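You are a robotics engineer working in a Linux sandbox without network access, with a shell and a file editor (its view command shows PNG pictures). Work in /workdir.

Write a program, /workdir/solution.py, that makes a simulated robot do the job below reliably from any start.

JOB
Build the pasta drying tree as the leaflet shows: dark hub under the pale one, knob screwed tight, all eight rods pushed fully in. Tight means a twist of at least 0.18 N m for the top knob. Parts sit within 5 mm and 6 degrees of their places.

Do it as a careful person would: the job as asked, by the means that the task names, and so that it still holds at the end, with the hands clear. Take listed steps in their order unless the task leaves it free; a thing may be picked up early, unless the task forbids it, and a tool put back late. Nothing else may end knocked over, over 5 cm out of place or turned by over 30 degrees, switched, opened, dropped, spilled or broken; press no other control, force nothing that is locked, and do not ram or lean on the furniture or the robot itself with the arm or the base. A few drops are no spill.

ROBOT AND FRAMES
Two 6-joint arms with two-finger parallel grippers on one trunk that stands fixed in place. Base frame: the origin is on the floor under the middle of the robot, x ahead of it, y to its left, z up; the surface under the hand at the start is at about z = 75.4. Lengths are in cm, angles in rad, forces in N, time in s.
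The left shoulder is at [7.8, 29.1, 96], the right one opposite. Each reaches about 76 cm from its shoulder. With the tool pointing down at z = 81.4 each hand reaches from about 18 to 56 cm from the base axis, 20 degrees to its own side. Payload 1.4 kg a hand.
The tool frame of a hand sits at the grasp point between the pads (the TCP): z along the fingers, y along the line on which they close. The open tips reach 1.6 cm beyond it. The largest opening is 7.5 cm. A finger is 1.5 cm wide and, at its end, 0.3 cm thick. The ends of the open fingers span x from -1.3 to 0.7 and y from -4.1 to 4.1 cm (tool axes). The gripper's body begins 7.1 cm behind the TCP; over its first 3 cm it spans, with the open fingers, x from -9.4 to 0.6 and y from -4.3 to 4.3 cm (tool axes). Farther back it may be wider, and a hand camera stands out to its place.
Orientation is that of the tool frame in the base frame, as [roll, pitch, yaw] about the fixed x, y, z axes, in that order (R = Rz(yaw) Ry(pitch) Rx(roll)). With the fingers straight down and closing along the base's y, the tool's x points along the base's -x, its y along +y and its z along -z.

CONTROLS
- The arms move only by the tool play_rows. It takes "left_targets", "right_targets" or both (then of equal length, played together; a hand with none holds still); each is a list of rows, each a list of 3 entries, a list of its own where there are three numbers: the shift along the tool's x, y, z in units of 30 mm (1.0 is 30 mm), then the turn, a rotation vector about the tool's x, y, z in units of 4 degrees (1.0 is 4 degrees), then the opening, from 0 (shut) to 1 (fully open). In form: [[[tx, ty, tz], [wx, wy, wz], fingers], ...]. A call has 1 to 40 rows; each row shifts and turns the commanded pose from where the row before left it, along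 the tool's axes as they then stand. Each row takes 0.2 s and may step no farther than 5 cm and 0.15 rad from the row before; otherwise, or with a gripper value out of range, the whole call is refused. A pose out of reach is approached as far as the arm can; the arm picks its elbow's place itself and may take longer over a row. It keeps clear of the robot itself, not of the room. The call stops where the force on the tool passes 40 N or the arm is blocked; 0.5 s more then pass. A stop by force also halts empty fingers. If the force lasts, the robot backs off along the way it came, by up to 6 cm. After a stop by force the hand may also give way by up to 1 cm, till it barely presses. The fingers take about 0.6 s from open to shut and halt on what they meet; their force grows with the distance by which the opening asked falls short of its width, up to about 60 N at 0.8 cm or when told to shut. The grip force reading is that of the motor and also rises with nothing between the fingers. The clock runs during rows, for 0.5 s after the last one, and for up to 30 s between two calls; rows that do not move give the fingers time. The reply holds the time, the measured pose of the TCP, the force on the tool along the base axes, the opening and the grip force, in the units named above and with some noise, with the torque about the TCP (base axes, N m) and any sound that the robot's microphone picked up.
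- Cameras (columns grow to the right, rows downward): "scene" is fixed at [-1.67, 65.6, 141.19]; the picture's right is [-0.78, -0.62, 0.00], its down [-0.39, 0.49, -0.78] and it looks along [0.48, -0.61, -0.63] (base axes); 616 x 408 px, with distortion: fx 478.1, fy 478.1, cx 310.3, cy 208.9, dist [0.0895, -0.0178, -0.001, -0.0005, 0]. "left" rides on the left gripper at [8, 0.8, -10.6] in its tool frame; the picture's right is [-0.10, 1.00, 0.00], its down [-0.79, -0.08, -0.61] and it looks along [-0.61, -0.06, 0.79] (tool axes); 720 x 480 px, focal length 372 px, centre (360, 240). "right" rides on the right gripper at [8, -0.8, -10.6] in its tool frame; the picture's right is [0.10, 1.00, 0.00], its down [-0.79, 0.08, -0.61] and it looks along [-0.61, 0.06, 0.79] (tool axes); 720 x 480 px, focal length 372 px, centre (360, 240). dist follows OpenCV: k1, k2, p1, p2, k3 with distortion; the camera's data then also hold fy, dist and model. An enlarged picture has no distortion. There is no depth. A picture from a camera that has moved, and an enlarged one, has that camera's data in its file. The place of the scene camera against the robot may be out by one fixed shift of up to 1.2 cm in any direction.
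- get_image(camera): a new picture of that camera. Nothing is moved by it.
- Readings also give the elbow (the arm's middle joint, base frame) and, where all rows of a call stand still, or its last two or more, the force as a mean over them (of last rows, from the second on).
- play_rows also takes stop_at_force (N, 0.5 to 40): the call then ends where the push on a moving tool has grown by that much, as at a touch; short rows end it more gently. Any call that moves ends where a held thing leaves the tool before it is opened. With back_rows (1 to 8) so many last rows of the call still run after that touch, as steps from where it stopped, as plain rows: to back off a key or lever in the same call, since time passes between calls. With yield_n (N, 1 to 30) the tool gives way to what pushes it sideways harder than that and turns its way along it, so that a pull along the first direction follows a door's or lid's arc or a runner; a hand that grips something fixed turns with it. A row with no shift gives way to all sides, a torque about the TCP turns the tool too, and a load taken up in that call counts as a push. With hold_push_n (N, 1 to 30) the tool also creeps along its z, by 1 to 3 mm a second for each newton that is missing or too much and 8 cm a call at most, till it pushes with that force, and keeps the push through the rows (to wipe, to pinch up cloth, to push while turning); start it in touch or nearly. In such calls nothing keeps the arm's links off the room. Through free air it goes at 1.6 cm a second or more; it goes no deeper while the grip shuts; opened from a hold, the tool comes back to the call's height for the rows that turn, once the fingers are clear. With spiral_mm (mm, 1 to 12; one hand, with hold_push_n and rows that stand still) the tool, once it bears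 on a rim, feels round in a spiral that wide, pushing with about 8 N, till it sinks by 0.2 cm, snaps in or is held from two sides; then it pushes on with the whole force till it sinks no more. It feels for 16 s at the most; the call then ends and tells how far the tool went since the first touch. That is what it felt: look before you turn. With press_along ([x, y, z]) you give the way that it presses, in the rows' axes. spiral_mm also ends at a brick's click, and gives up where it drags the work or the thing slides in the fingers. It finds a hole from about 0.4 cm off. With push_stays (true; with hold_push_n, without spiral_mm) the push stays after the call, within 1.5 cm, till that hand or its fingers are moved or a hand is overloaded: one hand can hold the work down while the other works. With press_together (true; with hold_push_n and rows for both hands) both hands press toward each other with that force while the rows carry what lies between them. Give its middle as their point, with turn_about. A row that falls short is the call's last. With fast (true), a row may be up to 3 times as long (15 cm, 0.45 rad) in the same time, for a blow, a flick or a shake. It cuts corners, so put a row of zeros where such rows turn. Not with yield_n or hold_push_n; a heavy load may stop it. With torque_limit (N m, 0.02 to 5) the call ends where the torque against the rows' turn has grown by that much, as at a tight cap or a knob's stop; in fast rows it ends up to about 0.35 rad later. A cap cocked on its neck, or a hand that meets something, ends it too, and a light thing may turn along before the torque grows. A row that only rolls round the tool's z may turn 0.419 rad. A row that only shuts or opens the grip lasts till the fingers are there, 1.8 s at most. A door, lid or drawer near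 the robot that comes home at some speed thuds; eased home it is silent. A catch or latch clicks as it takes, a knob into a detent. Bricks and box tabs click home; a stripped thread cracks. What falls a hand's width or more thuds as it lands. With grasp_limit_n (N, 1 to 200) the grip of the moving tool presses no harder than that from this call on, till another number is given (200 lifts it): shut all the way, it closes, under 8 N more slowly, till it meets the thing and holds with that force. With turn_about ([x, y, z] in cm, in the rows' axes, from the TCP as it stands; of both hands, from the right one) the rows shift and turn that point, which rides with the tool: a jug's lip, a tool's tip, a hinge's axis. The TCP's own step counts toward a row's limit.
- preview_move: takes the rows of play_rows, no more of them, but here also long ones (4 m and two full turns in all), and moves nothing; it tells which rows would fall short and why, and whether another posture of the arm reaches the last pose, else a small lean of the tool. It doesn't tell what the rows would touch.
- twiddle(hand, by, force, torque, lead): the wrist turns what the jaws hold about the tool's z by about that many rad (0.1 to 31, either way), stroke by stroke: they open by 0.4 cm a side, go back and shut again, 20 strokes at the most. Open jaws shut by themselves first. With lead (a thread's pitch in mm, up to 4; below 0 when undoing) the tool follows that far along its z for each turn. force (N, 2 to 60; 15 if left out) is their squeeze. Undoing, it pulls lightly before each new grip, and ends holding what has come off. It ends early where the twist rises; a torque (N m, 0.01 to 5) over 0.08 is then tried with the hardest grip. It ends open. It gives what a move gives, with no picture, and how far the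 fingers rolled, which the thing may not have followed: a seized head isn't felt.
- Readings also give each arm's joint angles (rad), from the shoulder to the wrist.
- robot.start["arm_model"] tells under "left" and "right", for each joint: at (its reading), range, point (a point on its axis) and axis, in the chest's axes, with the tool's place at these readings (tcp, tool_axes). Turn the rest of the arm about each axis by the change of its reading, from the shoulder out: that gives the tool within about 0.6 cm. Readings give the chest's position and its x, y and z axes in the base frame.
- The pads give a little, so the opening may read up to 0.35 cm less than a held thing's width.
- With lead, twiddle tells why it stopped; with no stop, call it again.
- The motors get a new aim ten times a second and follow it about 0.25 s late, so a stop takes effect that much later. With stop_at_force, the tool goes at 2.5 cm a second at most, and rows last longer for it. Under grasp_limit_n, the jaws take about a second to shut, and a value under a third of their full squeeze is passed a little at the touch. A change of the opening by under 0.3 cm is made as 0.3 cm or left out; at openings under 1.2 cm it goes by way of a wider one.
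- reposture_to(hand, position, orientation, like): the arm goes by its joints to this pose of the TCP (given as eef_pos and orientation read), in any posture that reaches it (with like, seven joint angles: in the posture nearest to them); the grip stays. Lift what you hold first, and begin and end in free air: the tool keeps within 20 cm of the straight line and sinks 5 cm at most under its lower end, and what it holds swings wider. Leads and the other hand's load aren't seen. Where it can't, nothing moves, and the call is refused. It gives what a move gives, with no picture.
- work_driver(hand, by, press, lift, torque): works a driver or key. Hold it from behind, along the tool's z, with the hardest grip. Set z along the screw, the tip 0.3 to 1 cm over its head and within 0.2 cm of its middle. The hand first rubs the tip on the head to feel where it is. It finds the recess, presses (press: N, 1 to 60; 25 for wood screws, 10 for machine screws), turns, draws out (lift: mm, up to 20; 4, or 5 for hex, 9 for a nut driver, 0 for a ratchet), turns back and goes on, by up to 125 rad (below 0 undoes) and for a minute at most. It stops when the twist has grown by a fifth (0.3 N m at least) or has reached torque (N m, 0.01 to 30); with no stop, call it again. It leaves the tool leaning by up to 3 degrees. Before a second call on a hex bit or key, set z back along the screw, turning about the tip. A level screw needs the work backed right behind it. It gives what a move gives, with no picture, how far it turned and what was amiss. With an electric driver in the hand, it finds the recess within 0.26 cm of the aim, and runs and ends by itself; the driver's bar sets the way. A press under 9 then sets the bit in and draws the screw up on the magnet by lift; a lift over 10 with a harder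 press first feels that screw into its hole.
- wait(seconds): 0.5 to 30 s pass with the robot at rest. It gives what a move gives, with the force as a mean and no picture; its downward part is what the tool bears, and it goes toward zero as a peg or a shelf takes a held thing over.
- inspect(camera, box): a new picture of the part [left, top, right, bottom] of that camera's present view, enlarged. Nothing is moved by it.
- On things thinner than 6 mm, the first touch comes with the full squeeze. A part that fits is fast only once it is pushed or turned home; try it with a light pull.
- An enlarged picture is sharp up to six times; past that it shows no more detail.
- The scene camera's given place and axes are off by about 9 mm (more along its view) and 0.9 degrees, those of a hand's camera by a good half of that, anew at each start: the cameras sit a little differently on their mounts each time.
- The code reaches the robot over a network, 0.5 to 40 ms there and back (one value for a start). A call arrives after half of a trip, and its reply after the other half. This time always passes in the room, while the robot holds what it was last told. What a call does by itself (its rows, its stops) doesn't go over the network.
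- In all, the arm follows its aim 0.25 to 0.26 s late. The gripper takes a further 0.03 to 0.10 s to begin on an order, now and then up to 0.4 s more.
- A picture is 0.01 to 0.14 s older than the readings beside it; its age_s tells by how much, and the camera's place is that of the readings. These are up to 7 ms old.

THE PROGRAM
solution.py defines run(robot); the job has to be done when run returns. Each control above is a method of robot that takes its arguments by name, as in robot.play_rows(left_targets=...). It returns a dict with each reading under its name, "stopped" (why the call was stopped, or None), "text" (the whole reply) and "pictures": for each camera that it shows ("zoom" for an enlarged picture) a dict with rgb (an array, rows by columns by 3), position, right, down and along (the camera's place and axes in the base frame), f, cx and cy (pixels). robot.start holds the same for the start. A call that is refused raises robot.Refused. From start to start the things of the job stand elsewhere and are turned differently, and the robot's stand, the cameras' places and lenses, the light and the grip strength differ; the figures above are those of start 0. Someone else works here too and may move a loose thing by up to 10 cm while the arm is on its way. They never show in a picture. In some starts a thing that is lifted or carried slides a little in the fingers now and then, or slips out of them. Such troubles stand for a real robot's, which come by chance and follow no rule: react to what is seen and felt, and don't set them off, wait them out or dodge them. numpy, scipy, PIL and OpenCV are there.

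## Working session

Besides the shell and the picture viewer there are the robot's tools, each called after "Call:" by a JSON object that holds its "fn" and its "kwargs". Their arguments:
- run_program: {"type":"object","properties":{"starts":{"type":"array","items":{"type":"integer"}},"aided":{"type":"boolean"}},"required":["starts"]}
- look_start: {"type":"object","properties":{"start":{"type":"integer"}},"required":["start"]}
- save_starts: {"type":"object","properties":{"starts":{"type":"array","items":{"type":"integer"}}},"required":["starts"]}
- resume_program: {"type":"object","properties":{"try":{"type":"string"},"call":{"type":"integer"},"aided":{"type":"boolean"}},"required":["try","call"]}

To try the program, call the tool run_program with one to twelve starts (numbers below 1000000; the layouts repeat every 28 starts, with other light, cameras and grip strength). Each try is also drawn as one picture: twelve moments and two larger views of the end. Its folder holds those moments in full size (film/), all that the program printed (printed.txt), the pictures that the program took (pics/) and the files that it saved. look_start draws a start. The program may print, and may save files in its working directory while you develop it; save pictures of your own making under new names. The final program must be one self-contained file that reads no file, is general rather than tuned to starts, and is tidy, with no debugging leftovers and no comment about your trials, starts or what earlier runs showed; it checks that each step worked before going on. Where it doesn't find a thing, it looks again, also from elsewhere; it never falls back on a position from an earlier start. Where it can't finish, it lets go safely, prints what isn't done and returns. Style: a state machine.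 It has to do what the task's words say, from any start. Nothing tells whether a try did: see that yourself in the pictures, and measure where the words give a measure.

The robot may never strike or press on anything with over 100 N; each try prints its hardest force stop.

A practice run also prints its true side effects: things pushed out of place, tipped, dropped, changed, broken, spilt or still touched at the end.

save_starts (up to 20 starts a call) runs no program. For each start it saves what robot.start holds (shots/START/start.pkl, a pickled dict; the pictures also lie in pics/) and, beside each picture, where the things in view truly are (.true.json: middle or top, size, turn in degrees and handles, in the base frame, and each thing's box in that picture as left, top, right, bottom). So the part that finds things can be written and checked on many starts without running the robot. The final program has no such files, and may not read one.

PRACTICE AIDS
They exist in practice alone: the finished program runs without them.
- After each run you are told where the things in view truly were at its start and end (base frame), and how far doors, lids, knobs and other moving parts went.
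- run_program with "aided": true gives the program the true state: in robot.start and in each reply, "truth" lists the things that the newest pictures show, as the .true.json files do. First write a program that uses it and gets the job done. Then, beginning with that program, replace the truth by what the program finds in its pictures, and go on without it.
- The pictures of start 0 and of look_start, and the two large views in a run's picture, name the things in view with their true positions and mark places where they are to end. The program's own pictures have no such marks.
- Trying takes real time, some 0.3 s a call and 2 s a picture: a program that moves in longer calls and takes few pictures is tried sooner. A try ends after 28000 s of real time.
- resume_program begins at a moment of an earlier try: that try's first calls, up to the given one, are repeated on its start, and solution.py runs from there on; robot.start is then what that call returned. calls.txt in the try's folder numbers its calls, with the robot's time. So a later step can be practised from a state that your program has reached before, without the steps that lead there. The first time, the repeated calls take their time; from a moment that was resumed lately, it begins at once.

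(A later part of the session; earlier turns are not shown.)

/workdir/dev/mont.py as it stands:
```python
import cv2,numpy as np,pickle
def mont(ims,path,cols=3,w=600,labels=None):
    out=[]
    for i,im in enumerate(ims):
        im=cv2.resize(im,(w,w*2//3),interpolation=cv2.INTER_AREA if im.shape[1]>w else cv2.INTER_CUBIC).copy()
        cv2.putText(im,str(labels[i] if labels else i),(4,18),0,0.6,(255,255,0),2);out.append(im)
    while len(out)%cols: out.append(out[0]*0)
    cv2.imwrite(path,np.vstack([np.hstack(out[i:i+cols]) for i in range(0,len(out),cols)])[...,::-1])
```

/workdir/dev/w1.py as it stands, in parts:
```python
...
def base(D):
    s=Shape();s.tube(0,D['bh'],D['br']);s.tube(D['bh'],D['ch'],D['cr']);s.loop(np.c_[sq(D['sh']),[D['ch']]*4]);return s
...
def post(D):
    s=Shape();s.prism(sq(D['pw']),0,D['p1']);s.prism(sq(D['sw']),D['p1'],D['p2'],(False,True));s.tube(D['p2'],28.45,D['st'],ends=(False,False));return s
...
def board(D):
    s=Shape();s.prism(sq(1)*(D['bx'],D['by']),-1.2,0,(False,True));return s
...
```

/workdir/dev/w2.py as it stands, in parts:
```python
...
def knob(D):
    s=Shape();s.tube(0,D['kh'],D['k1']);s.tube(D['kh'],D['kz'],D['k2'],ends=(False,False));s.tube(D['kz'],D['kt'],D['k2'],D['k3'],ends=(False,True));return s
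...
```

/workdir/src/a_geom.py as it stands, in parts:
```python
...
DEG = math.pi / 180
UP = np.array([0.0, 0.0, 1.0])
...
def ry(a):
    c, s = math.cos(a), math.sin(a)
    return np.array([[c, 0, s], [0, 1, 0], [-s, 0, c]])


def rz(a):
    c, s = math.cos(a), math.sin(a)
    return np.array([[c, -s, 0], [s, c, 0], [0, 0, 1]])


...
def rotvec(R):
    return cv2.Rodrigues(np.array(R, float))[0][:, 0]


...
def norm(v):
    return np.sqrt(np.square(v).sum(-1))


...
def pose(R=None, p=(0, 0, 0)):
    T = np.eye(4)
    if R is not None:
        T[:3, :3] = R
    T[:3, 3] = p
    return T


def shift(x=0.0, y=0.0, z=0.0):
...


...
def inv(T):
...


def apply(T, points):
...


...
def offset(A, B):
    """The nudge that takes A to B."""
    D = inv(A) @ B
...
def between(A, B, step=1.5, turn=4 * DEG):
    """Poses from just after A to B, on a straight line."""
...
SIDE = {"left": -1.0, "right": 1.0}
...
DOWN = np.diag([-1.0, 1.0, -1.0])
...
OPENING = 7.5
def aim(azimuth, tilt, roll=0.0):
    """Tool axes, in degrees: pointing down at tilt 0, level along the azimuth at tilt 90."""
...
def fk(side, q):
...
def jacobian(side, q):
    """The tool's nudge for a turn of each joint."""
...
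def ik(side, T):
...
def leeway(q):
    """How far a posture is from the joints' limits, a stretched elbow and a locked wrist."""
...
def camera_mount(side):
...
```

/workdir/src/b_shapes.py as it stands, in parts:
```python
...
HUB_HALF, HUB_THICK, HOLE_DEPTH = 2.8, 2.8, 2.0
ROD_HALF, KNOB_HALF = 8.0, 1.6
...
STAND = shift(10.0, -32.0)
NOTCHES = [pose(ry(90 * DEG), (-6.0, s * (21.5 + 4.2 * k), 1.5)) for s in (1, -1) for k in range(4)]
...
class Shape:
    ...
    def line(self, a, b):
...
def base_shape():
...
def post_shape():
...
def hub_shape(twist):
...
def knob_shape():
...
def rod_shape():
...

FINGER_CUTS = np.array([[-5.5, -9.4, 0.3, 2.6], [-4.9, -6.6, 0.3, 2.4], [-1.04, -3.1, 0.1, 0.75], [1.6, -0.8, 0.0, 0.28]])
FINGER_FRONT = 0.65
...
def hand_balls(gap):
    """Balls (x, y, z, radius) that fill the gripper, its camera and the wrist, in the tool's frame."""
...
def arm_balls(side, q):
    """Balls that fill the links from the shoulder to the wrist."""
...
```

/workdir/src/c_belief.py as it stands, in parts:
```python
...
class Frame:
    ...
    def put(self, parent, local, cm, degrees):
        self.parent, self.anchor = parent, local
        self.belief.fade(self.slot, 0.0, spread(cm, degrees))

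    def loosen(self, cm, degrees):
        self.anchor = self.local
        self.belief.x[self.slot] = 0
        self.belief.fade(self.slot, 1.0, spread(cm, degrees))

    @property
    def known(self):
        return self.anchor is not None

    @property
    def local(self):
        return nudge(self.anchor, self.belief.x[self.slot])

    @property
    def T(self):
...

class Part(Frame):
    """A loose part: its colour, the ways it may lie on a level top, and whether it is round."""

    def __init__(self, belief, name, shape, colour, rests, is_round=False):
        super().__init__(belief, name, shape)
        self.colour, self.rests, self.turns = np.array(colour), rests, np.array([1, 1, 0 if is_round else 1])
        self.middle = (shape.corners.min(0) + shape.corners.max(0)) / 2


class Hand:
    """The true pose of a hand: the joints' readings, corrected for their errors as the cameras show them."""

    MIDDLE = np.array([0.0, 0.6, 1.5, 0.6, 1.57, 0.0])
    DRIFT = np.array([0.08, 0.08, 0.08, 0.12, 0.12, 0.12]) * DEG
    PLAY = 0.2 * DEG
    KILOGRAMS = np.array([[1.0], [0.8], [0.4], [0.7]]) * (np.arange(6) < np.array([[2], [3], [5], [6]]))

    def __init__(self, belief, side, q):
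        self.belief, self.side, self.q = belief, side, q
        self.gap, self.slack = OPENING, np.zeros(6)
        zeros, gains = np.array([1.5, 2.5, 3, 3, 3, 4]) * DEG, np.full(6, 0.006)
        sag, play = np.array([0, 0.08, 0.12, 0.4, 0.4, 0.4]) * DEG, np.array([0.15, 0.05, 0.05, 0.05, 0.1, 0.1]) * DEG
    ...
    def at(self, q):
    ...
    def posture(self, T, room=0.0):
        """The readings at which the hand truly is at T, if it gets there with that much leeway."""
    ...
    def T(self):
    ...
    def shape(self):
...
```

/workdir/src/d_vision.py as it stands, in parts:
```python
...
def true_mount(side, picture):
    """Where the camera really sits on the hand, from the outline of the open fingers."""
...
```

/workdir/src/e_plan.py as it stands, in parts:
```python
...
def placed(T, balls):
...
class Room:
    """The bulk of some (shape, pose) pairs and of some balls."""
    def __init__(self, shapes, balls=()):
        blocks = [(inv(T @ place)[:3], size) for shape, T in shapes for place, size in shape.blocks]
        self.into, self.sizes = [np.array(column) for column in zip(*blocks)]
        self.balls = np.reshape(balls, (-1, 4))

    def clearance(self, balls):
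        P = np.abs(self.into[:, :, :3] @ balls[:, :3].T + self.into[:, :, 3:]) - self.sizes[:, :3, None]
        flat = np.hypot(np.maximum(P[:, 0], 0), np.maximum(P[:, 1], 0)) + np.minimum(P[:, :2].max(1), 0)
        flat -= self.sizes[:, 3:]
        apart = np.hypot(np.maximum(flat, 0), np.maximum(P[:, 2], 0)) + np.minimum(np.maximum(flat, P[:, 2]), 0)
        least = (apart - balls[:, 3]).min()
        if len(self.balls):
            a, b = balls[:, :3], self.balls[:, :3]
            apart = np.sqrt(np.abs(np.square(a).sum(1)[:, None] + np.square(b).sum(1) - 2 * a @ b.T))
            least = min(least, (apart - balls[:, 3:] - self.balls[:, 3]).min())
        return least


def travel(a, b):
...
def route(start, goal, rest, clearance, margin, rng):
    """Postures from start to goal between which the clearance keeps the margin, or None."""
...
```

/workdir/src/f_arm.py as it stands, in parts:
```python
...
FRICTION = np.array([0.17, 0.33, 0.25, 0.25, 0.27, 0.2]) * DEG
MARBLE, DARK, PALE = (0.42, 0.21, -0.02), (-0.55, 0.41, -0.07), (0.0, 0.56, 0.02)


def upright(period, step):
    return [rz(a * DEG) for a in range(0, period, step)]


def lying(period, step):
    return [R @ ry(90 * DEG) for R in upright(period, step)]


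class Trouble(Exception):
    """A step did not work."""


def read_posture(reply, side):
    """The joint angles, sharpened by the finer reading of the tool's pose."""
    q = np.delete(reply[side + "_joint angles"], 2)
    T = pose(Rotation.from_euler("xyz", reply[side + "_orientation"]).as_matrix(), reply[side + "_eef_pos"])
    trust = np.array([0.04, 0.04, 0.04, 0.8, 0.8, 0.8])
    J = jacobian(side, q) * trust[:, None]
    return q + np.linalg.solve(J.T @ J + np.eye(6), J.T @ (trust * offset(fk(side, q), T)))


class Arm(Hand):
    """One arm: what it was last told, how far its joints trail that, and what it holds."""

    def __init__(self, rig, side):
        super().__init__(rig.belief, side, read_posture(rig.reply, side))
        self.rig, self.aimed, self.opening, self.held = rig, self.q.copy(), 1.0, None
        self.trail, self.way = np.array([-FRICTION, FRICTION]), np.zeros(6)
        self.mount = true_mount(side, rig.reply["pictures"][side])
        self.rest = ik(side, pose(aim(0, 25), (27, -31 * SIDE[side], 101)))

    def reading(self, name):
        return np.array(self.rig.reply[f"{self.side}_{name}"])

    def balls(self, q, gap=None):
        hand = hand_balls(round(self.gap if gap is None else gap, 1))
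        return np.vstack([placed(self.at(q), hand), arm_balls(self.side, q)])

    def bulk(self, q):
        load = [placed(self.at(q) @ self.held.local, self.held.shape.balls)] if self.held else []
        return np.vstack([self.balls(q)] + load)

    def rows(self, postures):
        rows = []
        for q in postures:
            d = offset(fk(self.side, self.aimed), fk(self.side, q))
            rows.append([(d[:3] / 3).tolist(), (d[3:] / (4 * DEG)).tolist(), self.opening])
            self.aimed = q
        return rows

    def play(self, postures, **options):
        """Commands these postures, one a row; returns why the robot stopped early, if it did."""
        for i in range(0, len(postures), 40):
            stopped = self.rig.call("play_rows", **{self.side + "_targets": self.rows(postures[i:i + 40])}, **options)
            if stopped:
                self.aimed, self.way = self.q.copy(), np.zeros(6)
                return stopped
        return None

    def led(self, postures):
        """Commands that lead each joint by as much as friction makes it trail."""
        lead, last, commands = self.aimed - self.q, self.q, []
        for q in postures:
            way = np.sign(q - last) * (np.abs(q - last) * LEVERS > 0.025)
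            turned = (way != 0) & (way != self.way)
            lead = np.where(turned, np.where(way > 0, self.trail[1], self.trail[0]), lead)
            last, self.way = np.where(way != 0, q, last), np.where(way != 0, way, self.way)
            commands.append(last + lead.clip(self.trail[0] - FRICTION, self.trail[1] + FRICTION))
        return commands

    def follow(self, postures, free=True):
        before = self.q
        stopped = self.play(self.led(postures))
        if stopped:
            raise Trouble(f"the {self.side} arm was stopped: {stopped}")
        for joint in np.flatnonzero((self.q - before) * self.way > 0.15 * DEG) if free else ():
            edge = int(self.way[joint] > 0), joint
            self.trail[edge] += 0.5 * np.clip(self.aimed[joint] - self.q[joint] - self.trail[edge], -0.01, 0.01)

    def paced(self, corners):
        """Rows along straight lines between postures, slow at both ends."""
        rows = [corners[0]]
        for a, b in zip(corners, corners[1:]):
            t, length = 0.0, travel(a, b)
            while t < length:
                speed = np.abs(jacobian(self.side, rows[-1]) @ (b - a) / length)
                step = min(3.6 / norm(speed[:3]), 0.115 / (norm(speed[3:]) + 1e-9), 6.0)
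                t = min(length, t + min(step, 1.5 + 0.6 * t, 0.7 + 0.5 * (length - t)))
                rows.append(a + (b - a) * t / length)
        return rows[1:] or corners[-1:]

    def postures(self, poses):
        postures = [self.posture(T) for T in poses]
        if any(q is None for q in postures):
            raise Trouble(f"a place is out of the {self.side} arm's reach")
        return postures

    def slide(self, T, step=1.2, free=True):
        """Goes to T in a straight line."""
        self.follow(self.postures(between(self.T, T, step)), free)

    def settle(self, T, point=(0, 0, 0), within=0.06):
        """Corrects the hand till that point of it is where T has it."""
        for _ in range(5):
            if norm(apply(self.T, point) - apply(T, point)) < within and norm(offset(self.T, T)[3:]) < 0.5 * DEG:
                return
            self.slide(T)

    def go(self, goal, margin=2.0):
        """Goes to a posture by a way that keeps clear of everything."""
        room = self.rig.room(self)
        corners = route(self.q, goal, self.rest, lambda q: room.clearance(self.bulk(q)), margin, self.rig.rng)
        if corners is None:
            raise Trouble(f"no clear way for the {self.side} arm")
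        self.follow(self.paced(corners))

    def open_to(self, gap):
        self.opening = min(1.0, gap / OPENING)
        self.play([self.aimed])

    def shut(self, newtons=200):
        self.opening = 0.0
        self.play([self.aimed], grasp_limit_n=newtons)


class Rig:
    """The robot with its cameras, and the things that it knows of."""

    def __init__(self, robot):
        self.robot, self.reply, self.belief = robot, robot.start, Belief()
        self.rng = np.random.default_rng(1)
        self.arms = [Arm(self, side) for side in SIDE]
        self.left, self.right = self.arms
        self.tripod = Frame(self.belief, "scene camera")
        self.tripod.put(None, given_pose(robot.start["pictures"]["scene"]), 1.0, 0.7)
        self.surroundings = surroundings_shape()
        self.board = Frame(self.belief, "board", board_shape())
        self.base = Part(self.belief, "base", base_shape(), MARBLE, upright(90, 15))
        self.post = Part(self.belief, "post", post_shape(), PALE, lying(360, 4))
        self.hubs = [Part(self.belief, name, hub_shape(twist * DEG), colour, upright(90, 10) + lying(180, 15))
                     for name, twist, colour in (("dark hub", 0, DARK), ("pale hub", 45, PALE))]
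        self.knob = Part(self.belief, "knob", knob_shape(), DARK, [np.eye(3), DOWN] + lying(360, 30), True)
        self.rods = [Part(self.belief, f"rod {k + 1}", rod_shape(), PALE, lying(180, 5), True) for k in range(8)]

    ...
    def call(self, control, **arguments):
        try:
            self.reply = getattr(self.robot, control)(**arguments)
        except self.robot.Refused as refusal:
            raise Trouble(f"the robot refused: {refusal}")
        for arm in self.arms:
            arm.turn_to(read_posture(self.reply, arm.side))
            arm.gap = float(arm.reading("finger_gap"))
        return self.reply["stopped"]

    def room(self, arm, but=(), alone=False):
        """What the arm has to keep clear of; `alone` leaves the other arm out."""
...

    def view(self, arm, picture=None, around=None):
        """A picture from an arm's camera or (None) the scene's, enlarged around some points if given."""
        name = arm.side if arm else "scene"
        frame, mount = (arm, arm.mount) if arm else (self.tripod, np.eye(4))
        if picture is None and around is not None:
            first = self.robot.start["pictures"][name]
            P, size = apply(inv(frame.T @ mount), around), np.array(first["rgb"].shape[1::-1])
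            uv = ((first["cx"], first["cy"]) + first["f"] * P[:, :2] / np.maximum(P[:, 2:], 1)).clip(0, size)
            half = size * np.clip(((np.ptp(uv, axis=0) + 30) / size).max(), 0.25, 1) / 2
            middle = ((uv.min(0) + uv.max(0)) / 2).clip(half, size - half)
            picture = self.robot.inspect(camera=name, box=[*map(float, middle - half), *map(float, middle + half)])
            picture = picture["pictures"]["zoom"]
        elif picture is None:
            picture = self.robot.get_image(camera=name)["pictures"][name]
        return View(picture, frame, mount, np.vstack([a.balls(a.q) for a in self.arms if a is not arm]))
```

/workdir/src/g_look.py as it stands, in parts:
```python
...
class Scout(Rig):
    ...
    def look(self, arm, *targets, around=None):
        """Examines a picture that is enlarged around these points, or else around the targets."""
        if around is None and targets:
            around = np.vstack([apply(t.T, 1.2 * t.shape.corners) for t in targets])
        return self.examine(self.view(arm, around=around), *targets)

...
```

```bash
cd /workdir && cat dev/lib.py && cat > /tmp/an.py <<'E'
import pickle,numpy as np,sys
sys.path.insert(0,'dev')
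exec(open('src/a_geom.py').read())
np.set_printoptions(precision=2,suppress=True,linewidth=220,formatter={'float':lambda x:'%5.2f'%x})
L=pickle.load(open(f'runs/009_start18/log.pkl','rb'))
tag=None;D={}
for e in L:
    if e['control']=='mark': tag=e['tag'];D[tag]=[];continue
    if tag: D[tag].append((e['aimed'][0],e['q'][0]))
D['repo']=[(b[0],a[1]) for a,b in zip(D['repo'],D['repo'][1:])]
for t,v in D.items():
    d=np.array([offset(fk('left',a),fk('left',q)) for a,q in v]);d[:,:3]*=10;d[:,3:]/=DEG
    lag=np.array([a-q for a,q in v])/DEG
    print(t,'mean',d.mean(0),'std',d.std(0),'joint std',lag.std(0))
    if t in('dither',): print(d)
    if t in('ramp',): print(d[:24])
    if t in('dither','random','repo'): print(np.corrcoef(lag.T))
E
python3 /tmp/an.py
```

```text
import pickle,json,sys,glob,time,os
os.environ.setdefault('OMP_NUM_THREADS','1');os.environ.setdefault('OPENBLAS_NUM_THREADS','1')
sys.path.insert(0,'/workdir/dev')
for _f in sorted(glob.glob('/workdir/src/[a-w]_*.py')): exec(compile(open(_f).read(),_f,'exec'),globals())
from mont import mont
np.set_printoptions(precision=2,suppress=True,linewidth=200)
def overlay(fit,scale=1):
    view=fit.view
    im=cv2.resize(view.rgb,None,fx=scale,fy=scale,interpolation=cv2.INTER_CUBIC).copy()
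    for _,uv,n in fit.outlines(fit.things):
        if not len(uv): continue
        w,wt=view.peaks(uv,n,3); ok=(wt*(abs(w)<1.5)).max(1)>0.4
        for (u,v),o in zip(uv,ok): cv2.circle(im,(int(((u+.5)*scale-.5)*16),int(((v+.5)*scale-.5)*16)),20,(0,255,0) if o else (255,0,0),-1,cv2.LINE_AA,4)
    return im
def dg(d): return np.r_[d[:3],d[3:]/DEG]
still mean [ 1.18  1.08  0.65 -0.11  0.30 -0.14] std [ 0.12  0.02  0.04  0.00  0.00  0.00] joint std [ 0.00  0.01  0.03  0.01  0.00  0.00]
wait mean [ 1.03  1.04  0.67 -0.10  0.28 -0.14] std [ 0.03  0.00  0.01  0.00  0.00  0.00] joint std [ 0.00  0.00  0.00  0.00  0.00  0.00]
ramp mean [ 0.70  0.48  0.23  0.03  0.07  0.00] std [ 2.63  0.83  0.87  0.12  0.53  0.19] joint std [ 0.15  0.29  0.10  0.30  0.19  0.21]
[[-0.42  1.24  0.41 -0.13 -0.01 -0.04]
 [ 0.10  0.88  0.33 -0.02 -0.18  0.08]
 [ 0.80  0.86 -0.08  0.04  0.02  0.03]
 [-1.30  1.18 -0.32  0.07 -0.42  0.11]
 [-1.87  0.99 -0.90  0.15 -0.38  0.11]
 [-2.50  1.30 -0.80  0.19 -0.49  0.17]
 [-2.72  1.84 -1.24  0.20 -0.61  0.20]
 [-3.93  2.14 -1.32 -0.10 -0.81 -0.05]
 [-1.46  1.52 -0.76 -0.09 -0.35  0.03]
 [-2.54  0.79 -0.87  0.05 -0.44  0.05]
 [-3.24  0.46 -0.91  0.10 -0.64  0.17]
 [-4.24  1.20 -1.33  0.14 -0.85  0.18]
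 [-1.27  1.06 -0.54  0.11 -0.32  0.10]
 [ 0.58  0.22 -0.37  0.06 -0.02  0.10]
 [ 0.27  0.34 -0.26  0.03  0.12 -0.02]
 [ 0.03  0.69  0.50 -0.09 -0.08 -0.10]
 [ 2.45  0.45  0.43 -0.08  0.47 -0.12]
 [ 3.42  0.32  0.87 -0.17  0.61 -0.19]
 [ 3.18  0.33  1.00  0.06  0.66  0.04]
 [ 4.25  0.19  1.23  0.01  0.86 -0.03]
 [ 3.90 -0.45  1.03  0.04  0.72 -0.08]
 [ 3.10  0.45  0.76 -0.04  0.55 -0.25]
 [ 4.32  0.37  0.95 -0.09  0.77 -0.28]
 [ 3.03 -0.99  1.25  0.22  0.54 -0.19]]
random mean [ 0.56 -0.02  0.38  0.02  0.03  0.01] std [ 2.80  1.35  1.20  0.25  0.43  0.16] joint std [ 0.20  0.32  0.29  0.28  0.25  0.15]
[[ 1.00  0.14 -0.03 -0.32  0.40  0.19]
 [ 0.14  1.00 -0.23 -0.05 -0.06 -0.22]
 [-0.03 -0.23  1.00 -0.14 -0.06  0.14]
 [-0.32 -0.05 -0.14  1.00 -0.19 -0.20]
 [ 0.40 -0.06 -0.06 -0.19  1.00 -0.04]
 [ 0.19 -0.22  0.14 -0.20 -0.04  1.00]]
random3 mean [ 1.05 -0.21  0.53  0.02  0.11 -0.02] std [ 2.73  1.01  1.04  0.23  0.40  0.16] joint std [ 0.14  0.28  0.28  0.25  0.24  0.14]
repo mean [ 0.23 -0.09  0.07  0.04  0.03  0.06] std [ 2.59  1.09  0.97  0.26  0.42  0.23] joint std [ 0.16  0.28  0.23  0.25  0.27  0.20]
[[ 1.00 -0.35  0.03  0.06  0.39 -0.10]
 [-0.35  1.00 -0.07  0.18 -0.36  0.02]
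 [ 0.03 -0.07  1.00 -0.24 -0.11 -0.02]
 [ 0.06  0.18 -0.24  1.00  0.04  0.20]
 [ 0.39 -0.36 -0.11  0.04  1.00  0.28]
 [-0.10  0.02 -0.02  0.20  0.28  1.00]]
dither mean [ 0.37  0.00  0.12 -0.02  0.06 -0.01] std [ 0.90  0.34  0.25  0.10  0.16  0.13] joint std [ 0.09  0.05  0.11  0.19  0.16  0.14]
[[-0.08 -0.13 -0.11  0.04  0.09  0.02]
 [-1.13  0.30  0.19  0.12 -0.23 -0.04]
 [-0.54  0.19  0.12  0.09 -0.23  0.06]
 [ 1.49  0.11  0.40 -0.04  0.16  0.08]
 [ 0.61 -0.25 -0.30 -0.17  0.18 -0.26]
 [ 1.76 -0.18  0.48 -0.14  0.24  0.07]
 [-0.70  0.65 -0.11 -0.04  0.04 -0.16]
 [ 0.73 -0.64 -0.06  0.06  0.17  0.05]
 [ 0.84 -0.17  0.29  0.06  0.21  0.23]
 [ 0.68  0.15  0.34 -0.17  0.01 -0.14]]
[[ 1.00  0.28  0.44  0.33  0.85  0.19]
 [ 0.28  1.00  0.38 -0.12  0.26 -0.52]
 [ 0.44  0.38  1.00 -0.66  0.41 -0.08]
 [ 0.33 -0.12 -0.66  1.00  0.28  0.21]
 [ 0.85  0.26  0.41  0.28  1.00  0.53]
 [ 0.19 -0.52 -0.08  0.21  0.53  1.00]]
```

```bash
cd /workdir && cat > /tmp/an.py <<'E'
import pickle,numpy as np,sys
exec(open('dev/lib.py').read())
L=pickle.load(open(f'runs/009_start18/log.pkl','rb'))
tag=None;X=[];Y=[]
for e in L:
    if e['control']=='mark': tag=e['tag'];continue
    if tag in('ramp','random','random3'):
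        q=e['q'][0];T=fk('left',q);r=e['reply'];J=jacobian('left',q);J[:3]/=100
        w=np.r_[np.array(r['left_ft_force'])@T[:3,:3],np.array(r['left_torque'])@T[:3,:3]]
        X.append(e['aimed'][0]-q);Y.append(-J.T@w)
X,Y=np.array(X),np.array(Y)
for j in range(6): print(j,'k',np.polyfit(X[:,j],Y[:,j],1),'inverse',1/np.polyfit(Y[:,j],X[:,j],1)[0],'corr',np.corrcoef(X[:,j],Y[:,j])[0,1].round(2),'tau std',Y[:,j].std().round(3))
for run in ('008_start18','008_start1'):
    e=[e for e in pickle.load(open(f'runs/{run}/log.pkl','rb')) if e['control']!='look'][-1]
    B=[np.vstack([placed(fk(s,q),hand_balls(g)),arm_balls(s,q)]) for s,q,g in zip(SIDE,e['q'],(7.5,1.7))]
    d=norm(B[0][:,None,:3]-B[1][:,:3])-B[0][:,3:]-B[1][:,3];i,j=np.unravel_index(d.argmin(),d.shape);print(run,d.min(),i,j,len(B[0]))
E
python3 /tmp/an.py
```

```text
0 k [21.63 -0.01] inverse 445.7056432484313 corr 0.22 tau std 0.294
1 k [29.83 -0.04] inverse 343.5715486307213 corr 0.29 tau std 0.521
2 k [45.68 -0.09] inverse 1457.878631162048 corr 0.18 tau std 1.022
3 k [18.35 -0.11] inverse 649.4879290038888 corr 0.17 tau std 0.532
4 k [ 3.34 -0.  ] inverse 257.26309932980064 corr 0.11 tau std 0.119
5 k [ 3.55 -0.  ] inverse 75.79684634829255 corr 0.22 tau std 0.051
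008_start18 -0.4702720227235544 62 41 92
008_start1 0.4323254518683166 91 50 92
```

```bash
cd /workdir
python3 - <<'E'
import re
s=open('src/f_arm.py').read()
old=s[s.index("class Arm(Hand):"):s.index("class Rig:")]
new='''class Arm(Hand):
    """One arm: what it was last told, how far friction makes its joints trail that, and what it holds."""

    def __init__(self, rig, side):
        super().__init__(rig.belief, side, read_posture(rig.reply, side))
        self.rig, self.aimed, self.opening, self.held = rig, self.q.copy(), 1.0, None
        self.friction = FRICTION.copy()
        self.mount = true_mount(side, rig.reply["pictures"][side])
        self.rest = ik(side, pose(aim(0, 25), (27, -31 * SIDE[side], 101)))

    def reading(self, name):
        return np.array(self.rig.reply[f"{self.side}_{name}"])

    def balls(self, q, gap=None):
        hand = hand_balls(round(self.gap if gap is None else gap, 1))
        return np.vstack([placed(self.at(q), hand), arm_balls(self.side, q)])

    def bulk(self, q):
        load = [placed(self.at(q) @ self.held.local, self.held.shape.balls)] if self.held else []
        return np.vstack([self.balls(q)] + load)

    def rows(self, commands):
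        rows = []
        for q in commands:
            d = offset(fk(self.side, self.aimed), fk(self.side, q))
            rows.append([(d[:3] / 3).tolist(), (d[3:] / (4 * DEG)).tolist(), self.opening])
            self.aimed = q
        return rows

    def relax(self):
        """Commands the arm to be where it is."""
        T, self.aimed = fk(self.side, self.q), self.q.copy()
        self.rig.call("reposture_to", hand=self.side, position=T[:3, 3].tolist(), like=np.insert(self.q, 2, 0).tolist(),
                      orientation=Rotation.from_matrix(T[:3, :3]).as_euler("xyz").tolist())

    def play(self, commands, **options):
        self.rig.play({self: commands}, **options)

    def led(self, postures):
        """Commands that lead each moving joint by as much as it will trail."""
        lead, last, commands = np.clip(self.aimed - self.q, -self.friction, self.friction), self.q, []
        for q in postures:
            moves = np.abs(q - last) > 0.1 * DEG
            lead, last = np.where(moves, np.sign(q - last) * self.friction, lead), np.where(moves, q, last)
            commands.append(last + lead)
        return commands

    def paced(self, corners):
        """Rows along straight lines between postures, slow at both ends."""
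        rows = [corners[0]]
        for a, b in zip(corners, corners[1:]):
            t, length = 0.0, travel(a, b)
            while t < length:
                speed = np.abs(jacobian(self.side, rows[-1]) @ (b - a) / length)
                step = min(3.6 / norm(speed[:3]), 0.115 / (norm(speed[3:]) + 1e-9), 6.0)
                t = min(length, t + min(step, 1.5 + 0.6 * t, 0.7 + 0.5 * (length - t)))
                rows.append(a + (b - a) * t / length)
        return rows[1:] or corners[-1:]

    def postures(self, poses):
        postures = [self.posture(T) for T in poses]
        if any(q is None for q in postures):
            raise Trouble(f"a place is out of the {self.side} arm's reach")
        return postures

    def slide(self, T, step=1.2):
        """Goes to T in a straight line."""
        self.play(self.led(self.postures(between(self.T, T, step))))

    def settle(self, T):
        """Comes to rest at T with a fading tremble, which leaves the joints in the middle of their friction."""
        postures = self.postures(between(self.T, T))
        J = jacobian(self.side, postures[-1])[:3]
        swing = min((self.friction * (1, *signs) for signs in itertools.product((1, -1), repeat=5)), key=lambda d: norm(J @ d))
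        self.play(postures[:-1] + [postures[-1] + k * swing for k in TREMBLE])

    def go(self, goal, margin=2.0):
        """Goes to a posture by a way that keeps clear of everything."""
        room = self.rig.room(self)
        corners = route(self.q, goal, self.rest, lambda q: room.clearance(self.bulk(q)), margin, self.rig.rng)
        if corners is None:
            raise Trouble(f"no clear way for the {self.side} arm")
        self.play(self.led(self.paced(corners)))
        moved = corners[-1] - corners[-2]
        trailed = np.clip((self.aimed - self.q) * np.sign(moved), 0.4 * self.friction, 2 * self.friction)
        self.friction += 0.1 * (np.abs(moved) > 3 * DEG) * (trailed - self.friction)

    def open_to(self, gap):
        self.opening = min(1.0, gap / OPENING)
        self.play([self.aimed])

    def shut(self, newtons=200):
        self.opening = 0.0
        self.play([self.aimed], grasp_limit_n=newtons)


'''
s=s.replace(old,new)
s=s.replace("MARBLE, DARK","TREMBLE = (2.2, 2.2, -1.8, -1.8, 1.45, 1.45, -1.15, -1.15, 0.85, 0.85, -0.6, -0.6, 0.0)\nMARBLE, DARK",1)
s=s.replace('''        return self.reply["stopped"]

''','''
    def play(self, commands, **options):
        """Plays each arm's list of commanded postures, one a row."""
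        for i in range(0, max(map(len, commands.values())), 40):
            rows = {arm.side + "_targets": arm.rows(postures[i:i + 40]) for arm, postures in commands.items()}
            self.call("play_rows", **rows, **options)
            why = self.reply["stopped"] or ("out of reach" in self.reply["text"] and "a place was out of reach")
            if why:
                for arm in commands:
                    arm.relax()
                raise Trouble(f"a move was cut short: {why}")

''')
open('src/f_arm.py','w').write(s)
E
cat dev/t3.py; python3 - <<'E'
import json
print(json.load(open('/workdir/shots/18/pics/000_scene.true.json')))
E
```

```text
from lib import *
from t2 import truth,R
ims=[]
for n in map(int,sys.argv[1:]) if len(sys.argv)>1 else range(28):
    r=R();r.start=pickle.load(open(f'/workdir/shots/{n}/start.pkl','rb'));g=Scout(r);tr=truth(n);p=tr['square post']['centre'];bx,by=p[0]-9,p[1]+32
    t=time.time();V=[g.view(a,r.start['pictures'][a.side if a else 'scene']) for a in (None,g.left,g.right)]
    T=g.rough_board(V);ok=g.find_board(V)
    s=f"{n} rough {dg(offset(shift(bx-1,by,76.6),T))[[0,1,5]]} {[int(v in ok) for v in V]} {dg(offset(shift(bx-1,by,76.6),g.board.T))[[0,1,2,5]]} {time.time()-t:.1f}s"
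    for part,name in [(g.base,'marble base'),(g.hubs[0],'dark hub'),(g.hubs[1],'pale hub'),(g.knob,'top knob')]:
        t=time.time()
        for i in (1,2,0):
            if V[i] in ok and g.spot(V[i],part): break
        if part.known and name in tr:
            c=apply(part.local,part.middle)+(bx-1,by,76.6);s+=f" | {name[:4]} v{i} {norm(c-tr[name]['centre']):.2f} tilt {math.acos(min(1,part.local[2,2]))/DEG:.0f}/{tr[name]['tilt']} yaw {(math.atan2(part.local[1,0],part.local[0,0])/DEG+45)%90-45:.0f} {time.time()-t:.1f}s"
        else: s+=f" | {name[:4]} NONE {time.time()-t:.1f}s"
    print(s,flush=True)
{'time_s': 0.0, 'things': [{'name': 'square post', 'centre': [52.0, -29.0, 90.8], 'size': [1.8, 1.8, 28.5], 'yaw': -90.0, 'tilt': 0, 'foot_top_z': [76.6, 105.0]}, {'name': 'dark hub', 'centre': [52.0, 26.0, 78.0], 'size': [5.6, 5.6, 2.8], 'yaw': -90.0, 'tilt': 0, 'foot_top_z': [76.6, 79.4], 'box': [185, 255, 218, 287]}, {'name': 'drying rod', 'centre': [36.0, 24.5, 78.1], 'size': [16.0, 1.0, 1.0], 'yaw': 0.0, 'tilt': 0, 'foot_top_z': [77.6, 78.6], 'box': [227, 282, 283, 327]}, {'name': 'drying rod', 'centre': [36.0, 28.7, 78.1], 'size': [16.0, 1.0, 1.0], 'yaw': 0.0, 'tilt': 0, 'foot_top_z': [77.6, 78.6], 'box': [212, 294, 267, 342]}, {'name': 'drying rod', 'centre': [36.0, 32.9, 78.1], 'size': [16.0, 1.0, 1.0], 'yaw': 0.0, 'tilt': 0, 'foot_top_z': [77.6, 78.6], 'box': [194, 306, 250, 357]}, {'name': 'drying rod', 'centre': [36.0, 37.1, 78.1], 'size': [16.0, 1.0, 1.0], 'yaw': 0.0, 'tilt': 0, 'foot_top_z': [77.6, 78.6], 'box': [175, 319, 232, 374]}, {'name': 'pale hub', 'centre': [52.0, 35.5, 78.0], 'size': [5.6, 5.6, 2.8], 'yaw': -90.0, 'tilt': 0, 'foot_top_z': [76.6, 79.4], 'box': [144, 279, 182, 314]}, {'name': 'drying rod', 'centre': [36.0, -18.5, 78.1], 'size': [16.0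, 1.0, 1.0], 'yaw': 0.0, 'tilt': 0, 'foot_top_z': [77.6, 78.6], 'box': [379, 212, 398, 223]}, {'name': 'drying rod', 'centre': [36.0, -22.7, 78.1], 'size': [16.0, 1.0, 1.0], 'yaw': 0.0, 'tilt': 0, 'foot_top_z': [77.6, 78.6], 'box': [382, 202, 406, 216]}, {'name': 'drying rod', 'centre': [36.0, -26.9, 78.1], 'size': [16.0, 1.0, 1.0], 'yaw': 0.0, 'tilt': 0, 'foot_top_z': [77.6, 78.6], 'box': [384, 192, 414, 209]}, {'name': 'drying rod', 'centre': [36.0, -31.1, 78.1], 'size': [16.0, 1.0, 1.0], 'yaw': 0.0, 'tilt': 0, 'foot_top_z': [77.6, 78.6], 'box': [389, 185, 422, 202]}, {'name': 'top knob', 'centre': [49.4, -22.2, 78.2], 'size': [3.2, 3.2, 3.2], 'yaw': -14.0, 'tilt': 0, 'foot_top_z': [76.6, 79.8]}, {'name': 'marble base', 'centre': [43.0, 3.0, 78.9], 'size': [17.6, 17.6, 4.7], 'yaw': -90.0, 'tilt': 0, 'foot_top_z': [76.6, 81.3], 'box': [264, 213, 328, 266]}, {'name': 'blue work board', 'centre': [42.0, 3.0, 77.5], 'size': [76.0, 32.0, 4.2], 'yaw': -90.0, 'tilt': 0, 'foot_top_z': [75.4, 79.6], 'box': [124, 183, 435, 405]}]}
```

```bash
cd /workdir && python3 - <<'E'
s=open('src/c_belief.py').read()
old=s[s.index("class Part(Frame):"):s.index("class Hand:")]
new='''class Part(Frame):
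    """A loose part, and its place (seat) on another part (host) once it is fitted."""

    def __init__(self, belief, name, kind):
        super().__init__(belief, name, kind.shape)
        self.kind, self.fitted, self.host, self.seat = kind, False, None, None

    @property
    def middle(self):
        return apply(self.T, self.kind.middle)

    def hand_over(self, parent, cm, degrees):
        """Lets the part ride on another frame from where it is now."""
        self.put(parent, inv(parent.T) @ self.T, cm, degrees * self.kind.turns)

    def rename_axes(self, spin):
        """Turns the frame by one of the part's symmetries."""
        self.put(self.parent, self.local @ spin, 0.12, 1.2 * self.kind.turns)


'''
s=s.replace(old,new)
open('src/c_belief.py','w').write(s)

s=open('src/b_shapes.py').read()
s=s.replace('''FINGER_CUTS = np.array''','''def upright(period, step):
    return [rz(a * DEG) for a in range(0, period, step)]


def lying(period, step):
    return [R @ ry(90 * DEG) for R in upright(period, step)]


def pinch(tilt, height, short):
    """The tool's pose in a part's frame, with the TCP that much short of the part's axis."""
    return pose(aim(0, tilt), (0, 0, height)) @ shift(z=-short)


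class Kind:
    """A sort of part: how it looks and lies, its symmetries, and the (cost, tool pose) pairs by which it is held."""

    def __init__(self, shape, colour, rests, step, reversible, width, grips):
        self.shape, self.colour, self.rests, self.width, self.grips = shape, np.array(colour), rests, width, grips
        self.spins = np.array([pose(R @ flip) for flip in [np.eye(3), DOWN][:1 + reversible] for R in upright(360, step)])
        self.turns = np.array([1, 1, step == 90])
        self.middle = (shape.corners.min(0) + shape.corners.max(0)) / 2


BASE = Kind(base_shape(), (0.42, 0.21, -0.02), upright(90, 15), 90, False, 4.8, [])
POST = Kind(post_shape(), (0.0, 0.56, 0.02), lying(360, 4), 90, False, 1.8,
            [(abs(tilt - 78) / 40 + abs(z - 14) / 10, pinch(tilt, z, 0.0)) for tilt in range(-116, 117, 8) if abs(tilt) > 55
             for z in (10, 12, 14, 16, 18)])
DARK_HUB, PALE_HUB = [Kind(hub_shape(twist * DEG), colour, upright(90, 10) + lying(180, 15), 90, True, 2 * HUB_HALF,
                           [(0.0, pinch(tilt, 0, 0.8)) for tilt in range(-90, 91, 3)])
                      for twist, colour in ((0, (-0.55, 0.41, -0.07)), (45, POST.colour))]
KNOB = Kind(knob_shape(), DARK_HUB.colour, [np.eye(3), DOWN] + lying(360, 30), 15, False, 2 * KNOB_HALF,
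            [(0.0, pinch(tilt, 0, 0.6)) for tilt in range(-180, 180, 6)])
ROD = Kind(rod_shape(), POST.colour, lying(180, 5), 15, True, 1.0,
           [(abs(z) / 10 + short - 0.4, pinch(tilt, z, short)) for tilt in range(42, 139, 8)
            for z in (-6.5, -3.5, -1.5, 0, 1.5, 3.5, 6.5) for short in (0.4, 1.15)])

FINGER_CUTS = np.array''',1)
open('src/b_shapes.py','w').write(s)

s=open('src/f_arm.py').read()
a=s.index("MARBLE, DARK");b=s.index("class Trouble")
s=s[:a]+"\n\n"+s[b:]
a=s.index("        self.base = Part(");b=s.index("    @property\n    def things")
s=s[:a]+'''        self.base, self.post = Part(self.belief, "base", BASE), Part(self.belief, "post", POST)
        self.hubs = [Part(self.belief, "dark hub", DARK_HUB), Part(self.belief, "pale hub", PALE_HUB)]
        self.knob = Part(self.belief, "knob", KNOB)
        self.rods = [Part(self.belief, f"rod {k + 1}", ROD) for k in range(8)]

'''+s[b:]
open('src/f_arm.py','w').write(s)
s=open('src/g_look.py').read()
for k in ('turns','colour','rests','middle'):
    s=s.replace('part.'+k,'part.kind.'+k).replace('rod.'+k,'rod.kind.'+k)
open('src/g_look.py','w').write(s)
E
cat > src/h_grip.py <<'E'
# ---------------------------------------------------------------- choosing grips, taking and releasing

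STANDOFF, JAW_ROOM = 4.5, 1.9


def cheapest(options, rest_of_cost):
    """The best of some (part of the cost, option) pairs; the rest of a cost is worked out only where it matters."""
    best = (np.inf, None)
    for cost, option in sorted(options, key=lambda pair: pair[0]):
        if cost >= best[0]:
            break
        more, option = rest_of_cost(option)
        if cost + more < best[0]:
            best = (cost + more, option)
    return best


def strain(q):
    return 0.08 / (leeway(q) + 0.02)


def jaw_gap(part):
    return min(OPENING, part.kind.width + JAW_ROOM)


def extent(thing, grow=1.2):
    return apply(thing.T, grow * thing.shape.corners)


class Handler(Scout):
    """Takes parts and lets them go."""

    def ease(self, arm, room, poses, gap):
        """What it costs the hand to be at these poses: infinite where it does not get there or touches something."""
        cost = 0.0
        for T in poses:
            q = arm.posture(T, 0.04)
            if q is None:
                return np.inf
            balls = arm.balls(q, gap)
            balls[:, 3] += np.minimum(0.05 * norm(balls[:, :3] - T[:3, 3]), 0.8)
            clear = room.clearance(balls)
            if clear < 0.05:
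                return np.inf
            cost = max(cost, strain(q) + 0.1 / (min(clear, 1.0) + 0.1))
        return cost

    def spins_in_reach(self, arm, part, T, grip):
        """(cost, spin) for the part's symmetries under which the arm gets to this grip of the part at T."""
        tools = T @ part.kind.spins @ grip
        options = []
        for spin, tool in zip(part.kind.spins, tools):
            q = arm.posture(tool, 0.04) if tool[2, 2] < 0.5 else None
            if q is not None:
                options.append((0.5 * strain(q), spin))
        return options

    def stop(self, arm, part, T, grip, lift, room, resting):
        """The best (cost, spin) for having the part in this grip at T, and `lift` away from there."""
        def rest_of_cost(spin):
            tool = T @ spin @ grip
            slant = 4 * tool[2, 1] ** 2 if resting else 0.0
            return slant + self.ease(arm, room, [tool, moved(tool, lift), tool @ shift(z=-STANDOFF)], jaw_gap(part)), spin
        return cheapest(self.spins_in_reach(arm, part, T, grip), rest_of_cost)

    def lift_of(self, part):
        """The way out of the part's resting place."""
        return UP * (4.5 if part is self.post else 2.0)

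    def plan(self, part, start, goal, lift, arms):
        """(cost, (arm, grip, spin at the start, spin at the goal)) for bringing a part from start to goal in one grip."""
        rooms = {arm: self.room(arm, but=[part], alone=True) for arm in arms}
        options = []
        for arm, (cost, grip) in itertools.product(arms, part.kind.grips):
            for T in (start, goal):
                if cost < np.inf:
                    cost += min([c for c, _ in self.spins_in_reach(arm, part, T, grip)], default=np.inf)
            options.append((cost, (arm, grip)))

        def rest_of_cost(option):
            arm, grip = option
            taking, first = self.stop(arm, part, start, grip, self.lift_of(part), rooms[arm], True)
            placing, last = self.stop(arm, part, goal, grip, lift, rooms[arm], False) if taking < np.inf else (0, None)
            return taking + placing, (arm, grip, first, last)
        return cheapest(options, rest_of_cost)

    def bring(self, arm, goal):
        """Moves an arm to a posture, after sending the other one to rest if that is in the way."""
        other = self.other(arm)
        if goal is None:
            raise Trouble(f"a place is out of the {arm.side} arm's reach")
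        if other.held is None and other.opening > 0 and Room([], other.balls(other.q)).clearance(arm.bulk(goal)) < 4:
            other.go(other.rest)
        arm.go(goal)

    def take(self, arm, part, grip):
        """Grips the part where the camera shows it, and lifts it."""
        arm.open_to(jaw_gap(part))
        self.bring(arm, arm.posture(part.T @ grip @ shift(z=-STANDOFF)))
        part.loosen(0.3, 2 * part.kind.turns)
        if not self.look(arm, part, around=[]):
            raise Trouble(f"the {part.name} is not where it was")
        arm.settle(part.T @ grip @ shift(z=-2.5))
        self.look(arm, part)
        arm.settle(part.T @ grip)
        arm.shut()
        if abs(arm.gap - part.kind.width + 0.15) > 0.35:
            raise Trouble(f"the fingers missed the {part.name}")
        lift, arm.held = self.lift_of(part), part
        part.hand_over(arm, 0.15, 1.5)
        arm.slide(moved(arm.T, lift), 0.8)
        self.look(arm, part, around=[])
E
python3 - <<'E'
s=open('/workdir/src/e_plan.py').read()
old=s[s.index("        blocks = [(inv(T"):s.index("        self.balls = np")]
s=s.replace(old,'''        blocks = [(inv(T @ place)[:3], size) for shape, T in shapes for place, size in shape.blocks]
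        self.into, self.sizes = np.reshape([b[0] for b in blocks], (-1, 3, 4)), np.reshape([b[1] for b in blocks], (-1, 4))
''').replace("least = (apart - balls[:, 3]).min()","least = (apart - balls[:, 3]).min(initial=np.inf)")
open('/workdir/src/e_plan.py','w').write(s)
s=open('/workdir/src/f_arm.py').read()
s=s.replace("if picture is None and around is not None:","if len(around):").replace("def view(self, arm, picture=None, around=None)","def view(self, arm, picture=None, around=())")
open('/workdir/src/f_arm.py','w').write(s)
s=open('/workdir/src/g_look.py').read()
s=s.replace('''        if around is None and targets:
            around = np.vstack([apply(t.T, 1.2 * t.shape.corners) for t in targets])
''','''        if around is None:
            around = [corner for t in targets for corner in apply(t.T, 1.2 * t.shape.corners)]
''')
open('/workdir/src/g_look.py','w').write(s)
E
cat > dev/ideal.py <<'E'
from lib import *
class FakeRobot: pass
BASES={0:(48,8),1:(48,3),2:(43,-7),4:(38,-2),11:(38,-7),15:(43,13),16:(53,8),17:(43,3),19:(43,-2),20:(43,8),21:(48,13),24:(58,3),26:(38,3)}
def ideal(cls,bx,by):
    globals()['true_mount']=lambda side,p:camera_mount(side)
    import lib;lib.true_mount=lambda side,p:camera_mount(side)
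    r=FakeRobot();r.start=pickle.load(open('/workdir/shots/18/start.pkl','rb'));g=cls(r)
    g.board.put(None,shift(bx-1,by,76.6),.1,.1);g.post.put(g.board,STAND,.1,.1);g.base.put(g.board,shift(1),.1,.1)
    for rod,n in zip(g.rods,NOTCHES): rod.put(g.board,n,.1,.1)
    for h,y in zip(g.hubs,(23,32.5)): h.put(g.board,shift(10,y,1.4),.1,.1)
    g.knob.put(g.board,shift(5,-16,1.6),.1,.1)
    for a in g.arms: a.q=a.rest.copy()
    return g
def desc(T):
    z=T[:3,2];az=math.atan2(z[1],z[0])/DEG;t=math.acos(-z[2])/DEG;r=rotvec(aim(az,t).T@T[:3,:3])[2]/DEG
    return f"az{az:.0f} t{t:.0f} r{r:.0f}"
E
cat > dev/t4.py <<'E'
from ideal import *
for n,(bx,by) in BASES.items():
    g=ideal(Handler,bx,by);s=f"{n} {bx},{by}"
    for part,host,seat,lift in ((g.post,g.base,shift(z=2.3),4),(g.hubs[0],g.post,shift(z=22.9),8),(g.hubs[1],g.post,pose(rz(45*DEG),(0,0,25.7)),5.2),(g.knob,g.post,shift(z=28.7),2.4)):
        t=time.time();c,p=g.plan(part,part.T,host.T@seat,UP*lift,g.arms)
        s+=f" | {part.name} {c:.1f} "+(f"{p[0].side[0]} {desc(part.T@p[2]@p[1])} > {desc(host.T@seat@p[3]@p[1])}" if p else '')+f" {time.time()-t:.0f}s"
        part.put(host,seat,.1,.1)
    print(s,flush=True)
E
cd dev && python3 t4.py
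```

```text
0 48,8 | post 0.9 r az0 t76 r0 > az0 t76 r0 0s | dark hub 0.8 l az0 t42 r0 > az0 t42 r0 0s | pale hub 0.8 l az0 t42 r0 > az-45 t42 r0 0s | knob 0.7 l az-30 t48 r0 > az-30 t48 r0 0s
1 48,3 | post 0.9 r az0 t76 r0 > az0 t76 r0 0s | dark hub inf  0s | pale hub 0.8 l az0 t42 r0 > az-45 t42 r0 0s | knob 0.8 l az-30 t48 r0 > az-30 t48 r0 0s
2 43,-7 | post 0.9 r az0 t76 r0 > az0 t76 r0 0s | dark hub inf  0s | pale hub 1.1 l az-90 t48 r0 > az-45 t48 r0 0s | knob 0.8 r az-15 t48 r0 > az30 t48 r0 0s
4 38,-2 | post 1.2 r az0 t68 r0 > az0 t68 r0 0s | dark hub 1.1 l az-90 t45 r0 > az0 t45 r0 0s | pale hub 0.9 l az0 t42 r0 > az-45 t42 r0 0s | knob 0.8 l az-30 t48 r0 > az-45 t48 r0 0s
11 38,-7 | post 1.1 r az0 t68 r0 > az0 t68 r0 0s | dark hub 1.2 l az-90 t48 r0 > az-90 t48 r0 0s | pale hub 0.9 l az0 t42 r0 > az-45 t42 r0 0s | knob 0.9 r az-15 t48 r0 > az30 t48 r0 0s
15 43,13 | post 0.9 r az0 t76 r0 > az90 t76 r0 0s | dark hub 0.8 l az0 t42 r0 > az0 t42 r0 0s | pale hub 0.8 l az0 t42 r0 > az-45 t42 r0 0s | knob 0.7 l az-30 t48 r0 > az-30 t48 r0 0s
16 53,8 | post 0.8 r az0 t76 r0 > az0 t76 r0 0s | dark hub inf  0s | pale hub inf  0s | knob 0.9 l az-30 t48 r0 > az-30 t48 r0 0s
17 43,3 | post 1.0 r az0 t76 r0 > az0 t76 r0 0s | dark hub 0.9 l az0 t42 r0 > az0 t42 r0 0s | pale hub 0.8 l az0 t42 r0 > az-45 t42 r0 0s | knob 0.7 l az-30 t48 r0 > az-30 t48 r0 0s
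19 43,-2 | post 1.0 r az0 t76 r0 > az0 t76 r0 0s | dark hub 1.2 l az-90 t48 r0 > az0 t48 r0 0s | pale hub 0.8 l az0 t42 r0 > az-45 t42 r0 0s | knob 0.8 r az-15 t48 r0 > az30 t48 r0 0s
20 43,8 | post 1.1 r az0 t76 r0 > az90 t76 r0 0s | dark hub 0.8 l az0 t42 r0 > az0 t42 r0 0s | pale hub 0.8 l az0 t42 r0 > az-45 t42 r0 0s | knob 0.7 l az-30 t48 r0 > az-30 t48 r0 0s
21 48,13 | post 0.9 r az0 t76 r0 > az90 t76 r0 0s | dark hub 0.7 l az0 t42 r0 > az0 t42 r0 0s | pale hub 0.8 l az0 t42 r0 > az-45 t42 r0 0s | knob 0.7 l az-30 t48 r0 > az-15 t48 r0 0s
24 58,3 | post 0.7 r az0 t76 r0 > az0 t76 r0 0s | dark hub inf  0s | pale hub inf  0s | knob inf  0s
26 38,3 | post 1.3 r az0 t60 r0 > az90 t60 r0 0s | dark hub 0.9 l az0 t42 r0 > az0 t42 r0 0s | pale hub 0.9 l az0 t42 r0 > az-45 t42 r0 0s | knob 0.7 l az-30 t48 r0 > az-45 t48 r0 0s
```

```bash
cd /workdir/dev && cat > t5.py <<'E'
from ideal import *
for bx,by in ((58,3),(53,8),(48,3),(43,-7),(38,-2)):
    print('base',bx,by)
    for side in ('right',):
      for tilt in (36,44,52,60,68,76,84,92):
        s=f"{side[0]} t{tilt} "
        for az in range(-45,136,15):
            qs=[ik(side,pose(aim(az,tilt),(bx,by,z))) for z in (102.5,110)]
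            l=min(-1 if q is None else leeway(q) for q in qs)
            s+=' %3d'%(l/DEG) if l>0 else '   .'
        print(s)
print('      ',''.join('%4d'%a for a in range(-45,136,15)))
E
python3 t5.py
```

```text
base 58 3
r t36    .   .   .   .   .   .   .   .   .   .   .   .   .
r t44    .   .   .   .   .   .   .   .   .   .   .   .   .
r t52    .   .   .   .   .   .   .   .   .   .   .   .   .
r t60    .   .   .   .   .   7   2   .   .   .   .   .   .
r t68    .   .   .  11  27  32  29  18   .   .   .   .   .
r t76    .   .   5  32  43  46  44  36  18   .   .   .   .
r t84    .   .  14  32  51  57  55  38  19   3   .   .   .
r t92    .   .  13  31  43  42  42  37  18   1   .   .   .
base 53 8
r t36    .   .   .   .   .   .   .   .   .   .   .   .   .
r t44    .   .   .   .   .   .   .   .   .   .   .   .   .
r t52    .   .   .   .   .   .   .   .   .   .   .   .   .
r t60    .   .   .   .   .  14  15   4   .   .   .   .   .
r t68    .   .   .   7  28  36  36  30  13   .   .   .   .
r t76    .   .   .  26  43  50  50  45  29   4   .   .   .
r t84    .   .   6  24  42  56  56  46  27  10   .   .   .
r t92    .   .   5  23  41  41  41  42  26   8   .   .   .
base 48 3
r t36    .   .   .   .   .   .   .   .   .   .   .   .   .
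r t44    .   .   .   .   .   .   .   .   .   .   .   .   .
r t52    .   .   .   2  22  29  29  23   5   .   .   .   .
r t60    .   .   .  28  41  46  46  41  29   .   .   .   .
r t68    .   .  15  29  46  59  60  47  31  17   .   .   .
r t76    .   .  10  25  43  62  62  45  27  11   .   .   .
r t84    .   .   5  23  42  51  51  43  24   7   .   .   .
r t92    .   .   4  21  35  34  34  35  23   5   .   .   .
base 43 -7
r t36    .   .   0  12  19  21  20  14   4   .   .   .   .
r t44    .   .  13  26  33  36  34  28  17   .   .   .   .
r t52    .   1  25  39  47  50  48  42  29   8   .   .   .
r t60    .  10  25  38  54  57  58  42  28  18   .   .   .
r t68    .   8  18  33  50  48  50  38  21  10   .   .   .
r t76    .   0  12  29  42  40  41  34  16   2   .   .   .
r t84    .   .   8  27  35  32  34  32  12   .   .   .   .
r t92    .   .   6  25  29  26  28  30  11   .   .   .   .
base 38 -2
r t36    .   .   .   7  17  21  22  19  12   0   .   .   .
r t44    .   .   3  20  30  35  36  33  25  12   .   .   .
r t52    .   .  13  32  43  49  50  46  38  23   .   .   .
r t60    .   .  19  29  43  56  55  52  36  23   6   .   .
r t68    .   .  11  23  40  47  46  49  31  16   7   .   .
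r t76    .   .   3  18  36  39  38  41  26  10   .   .   .
r t84    .   .   .  14  34  31  30  33  23   5   .   .   .
r t92    .   .   .  13  30  25  24  27  22   3   .   .   .
        -45 -30 -15   0  15  30  45  60  75  90 105 120 135
```

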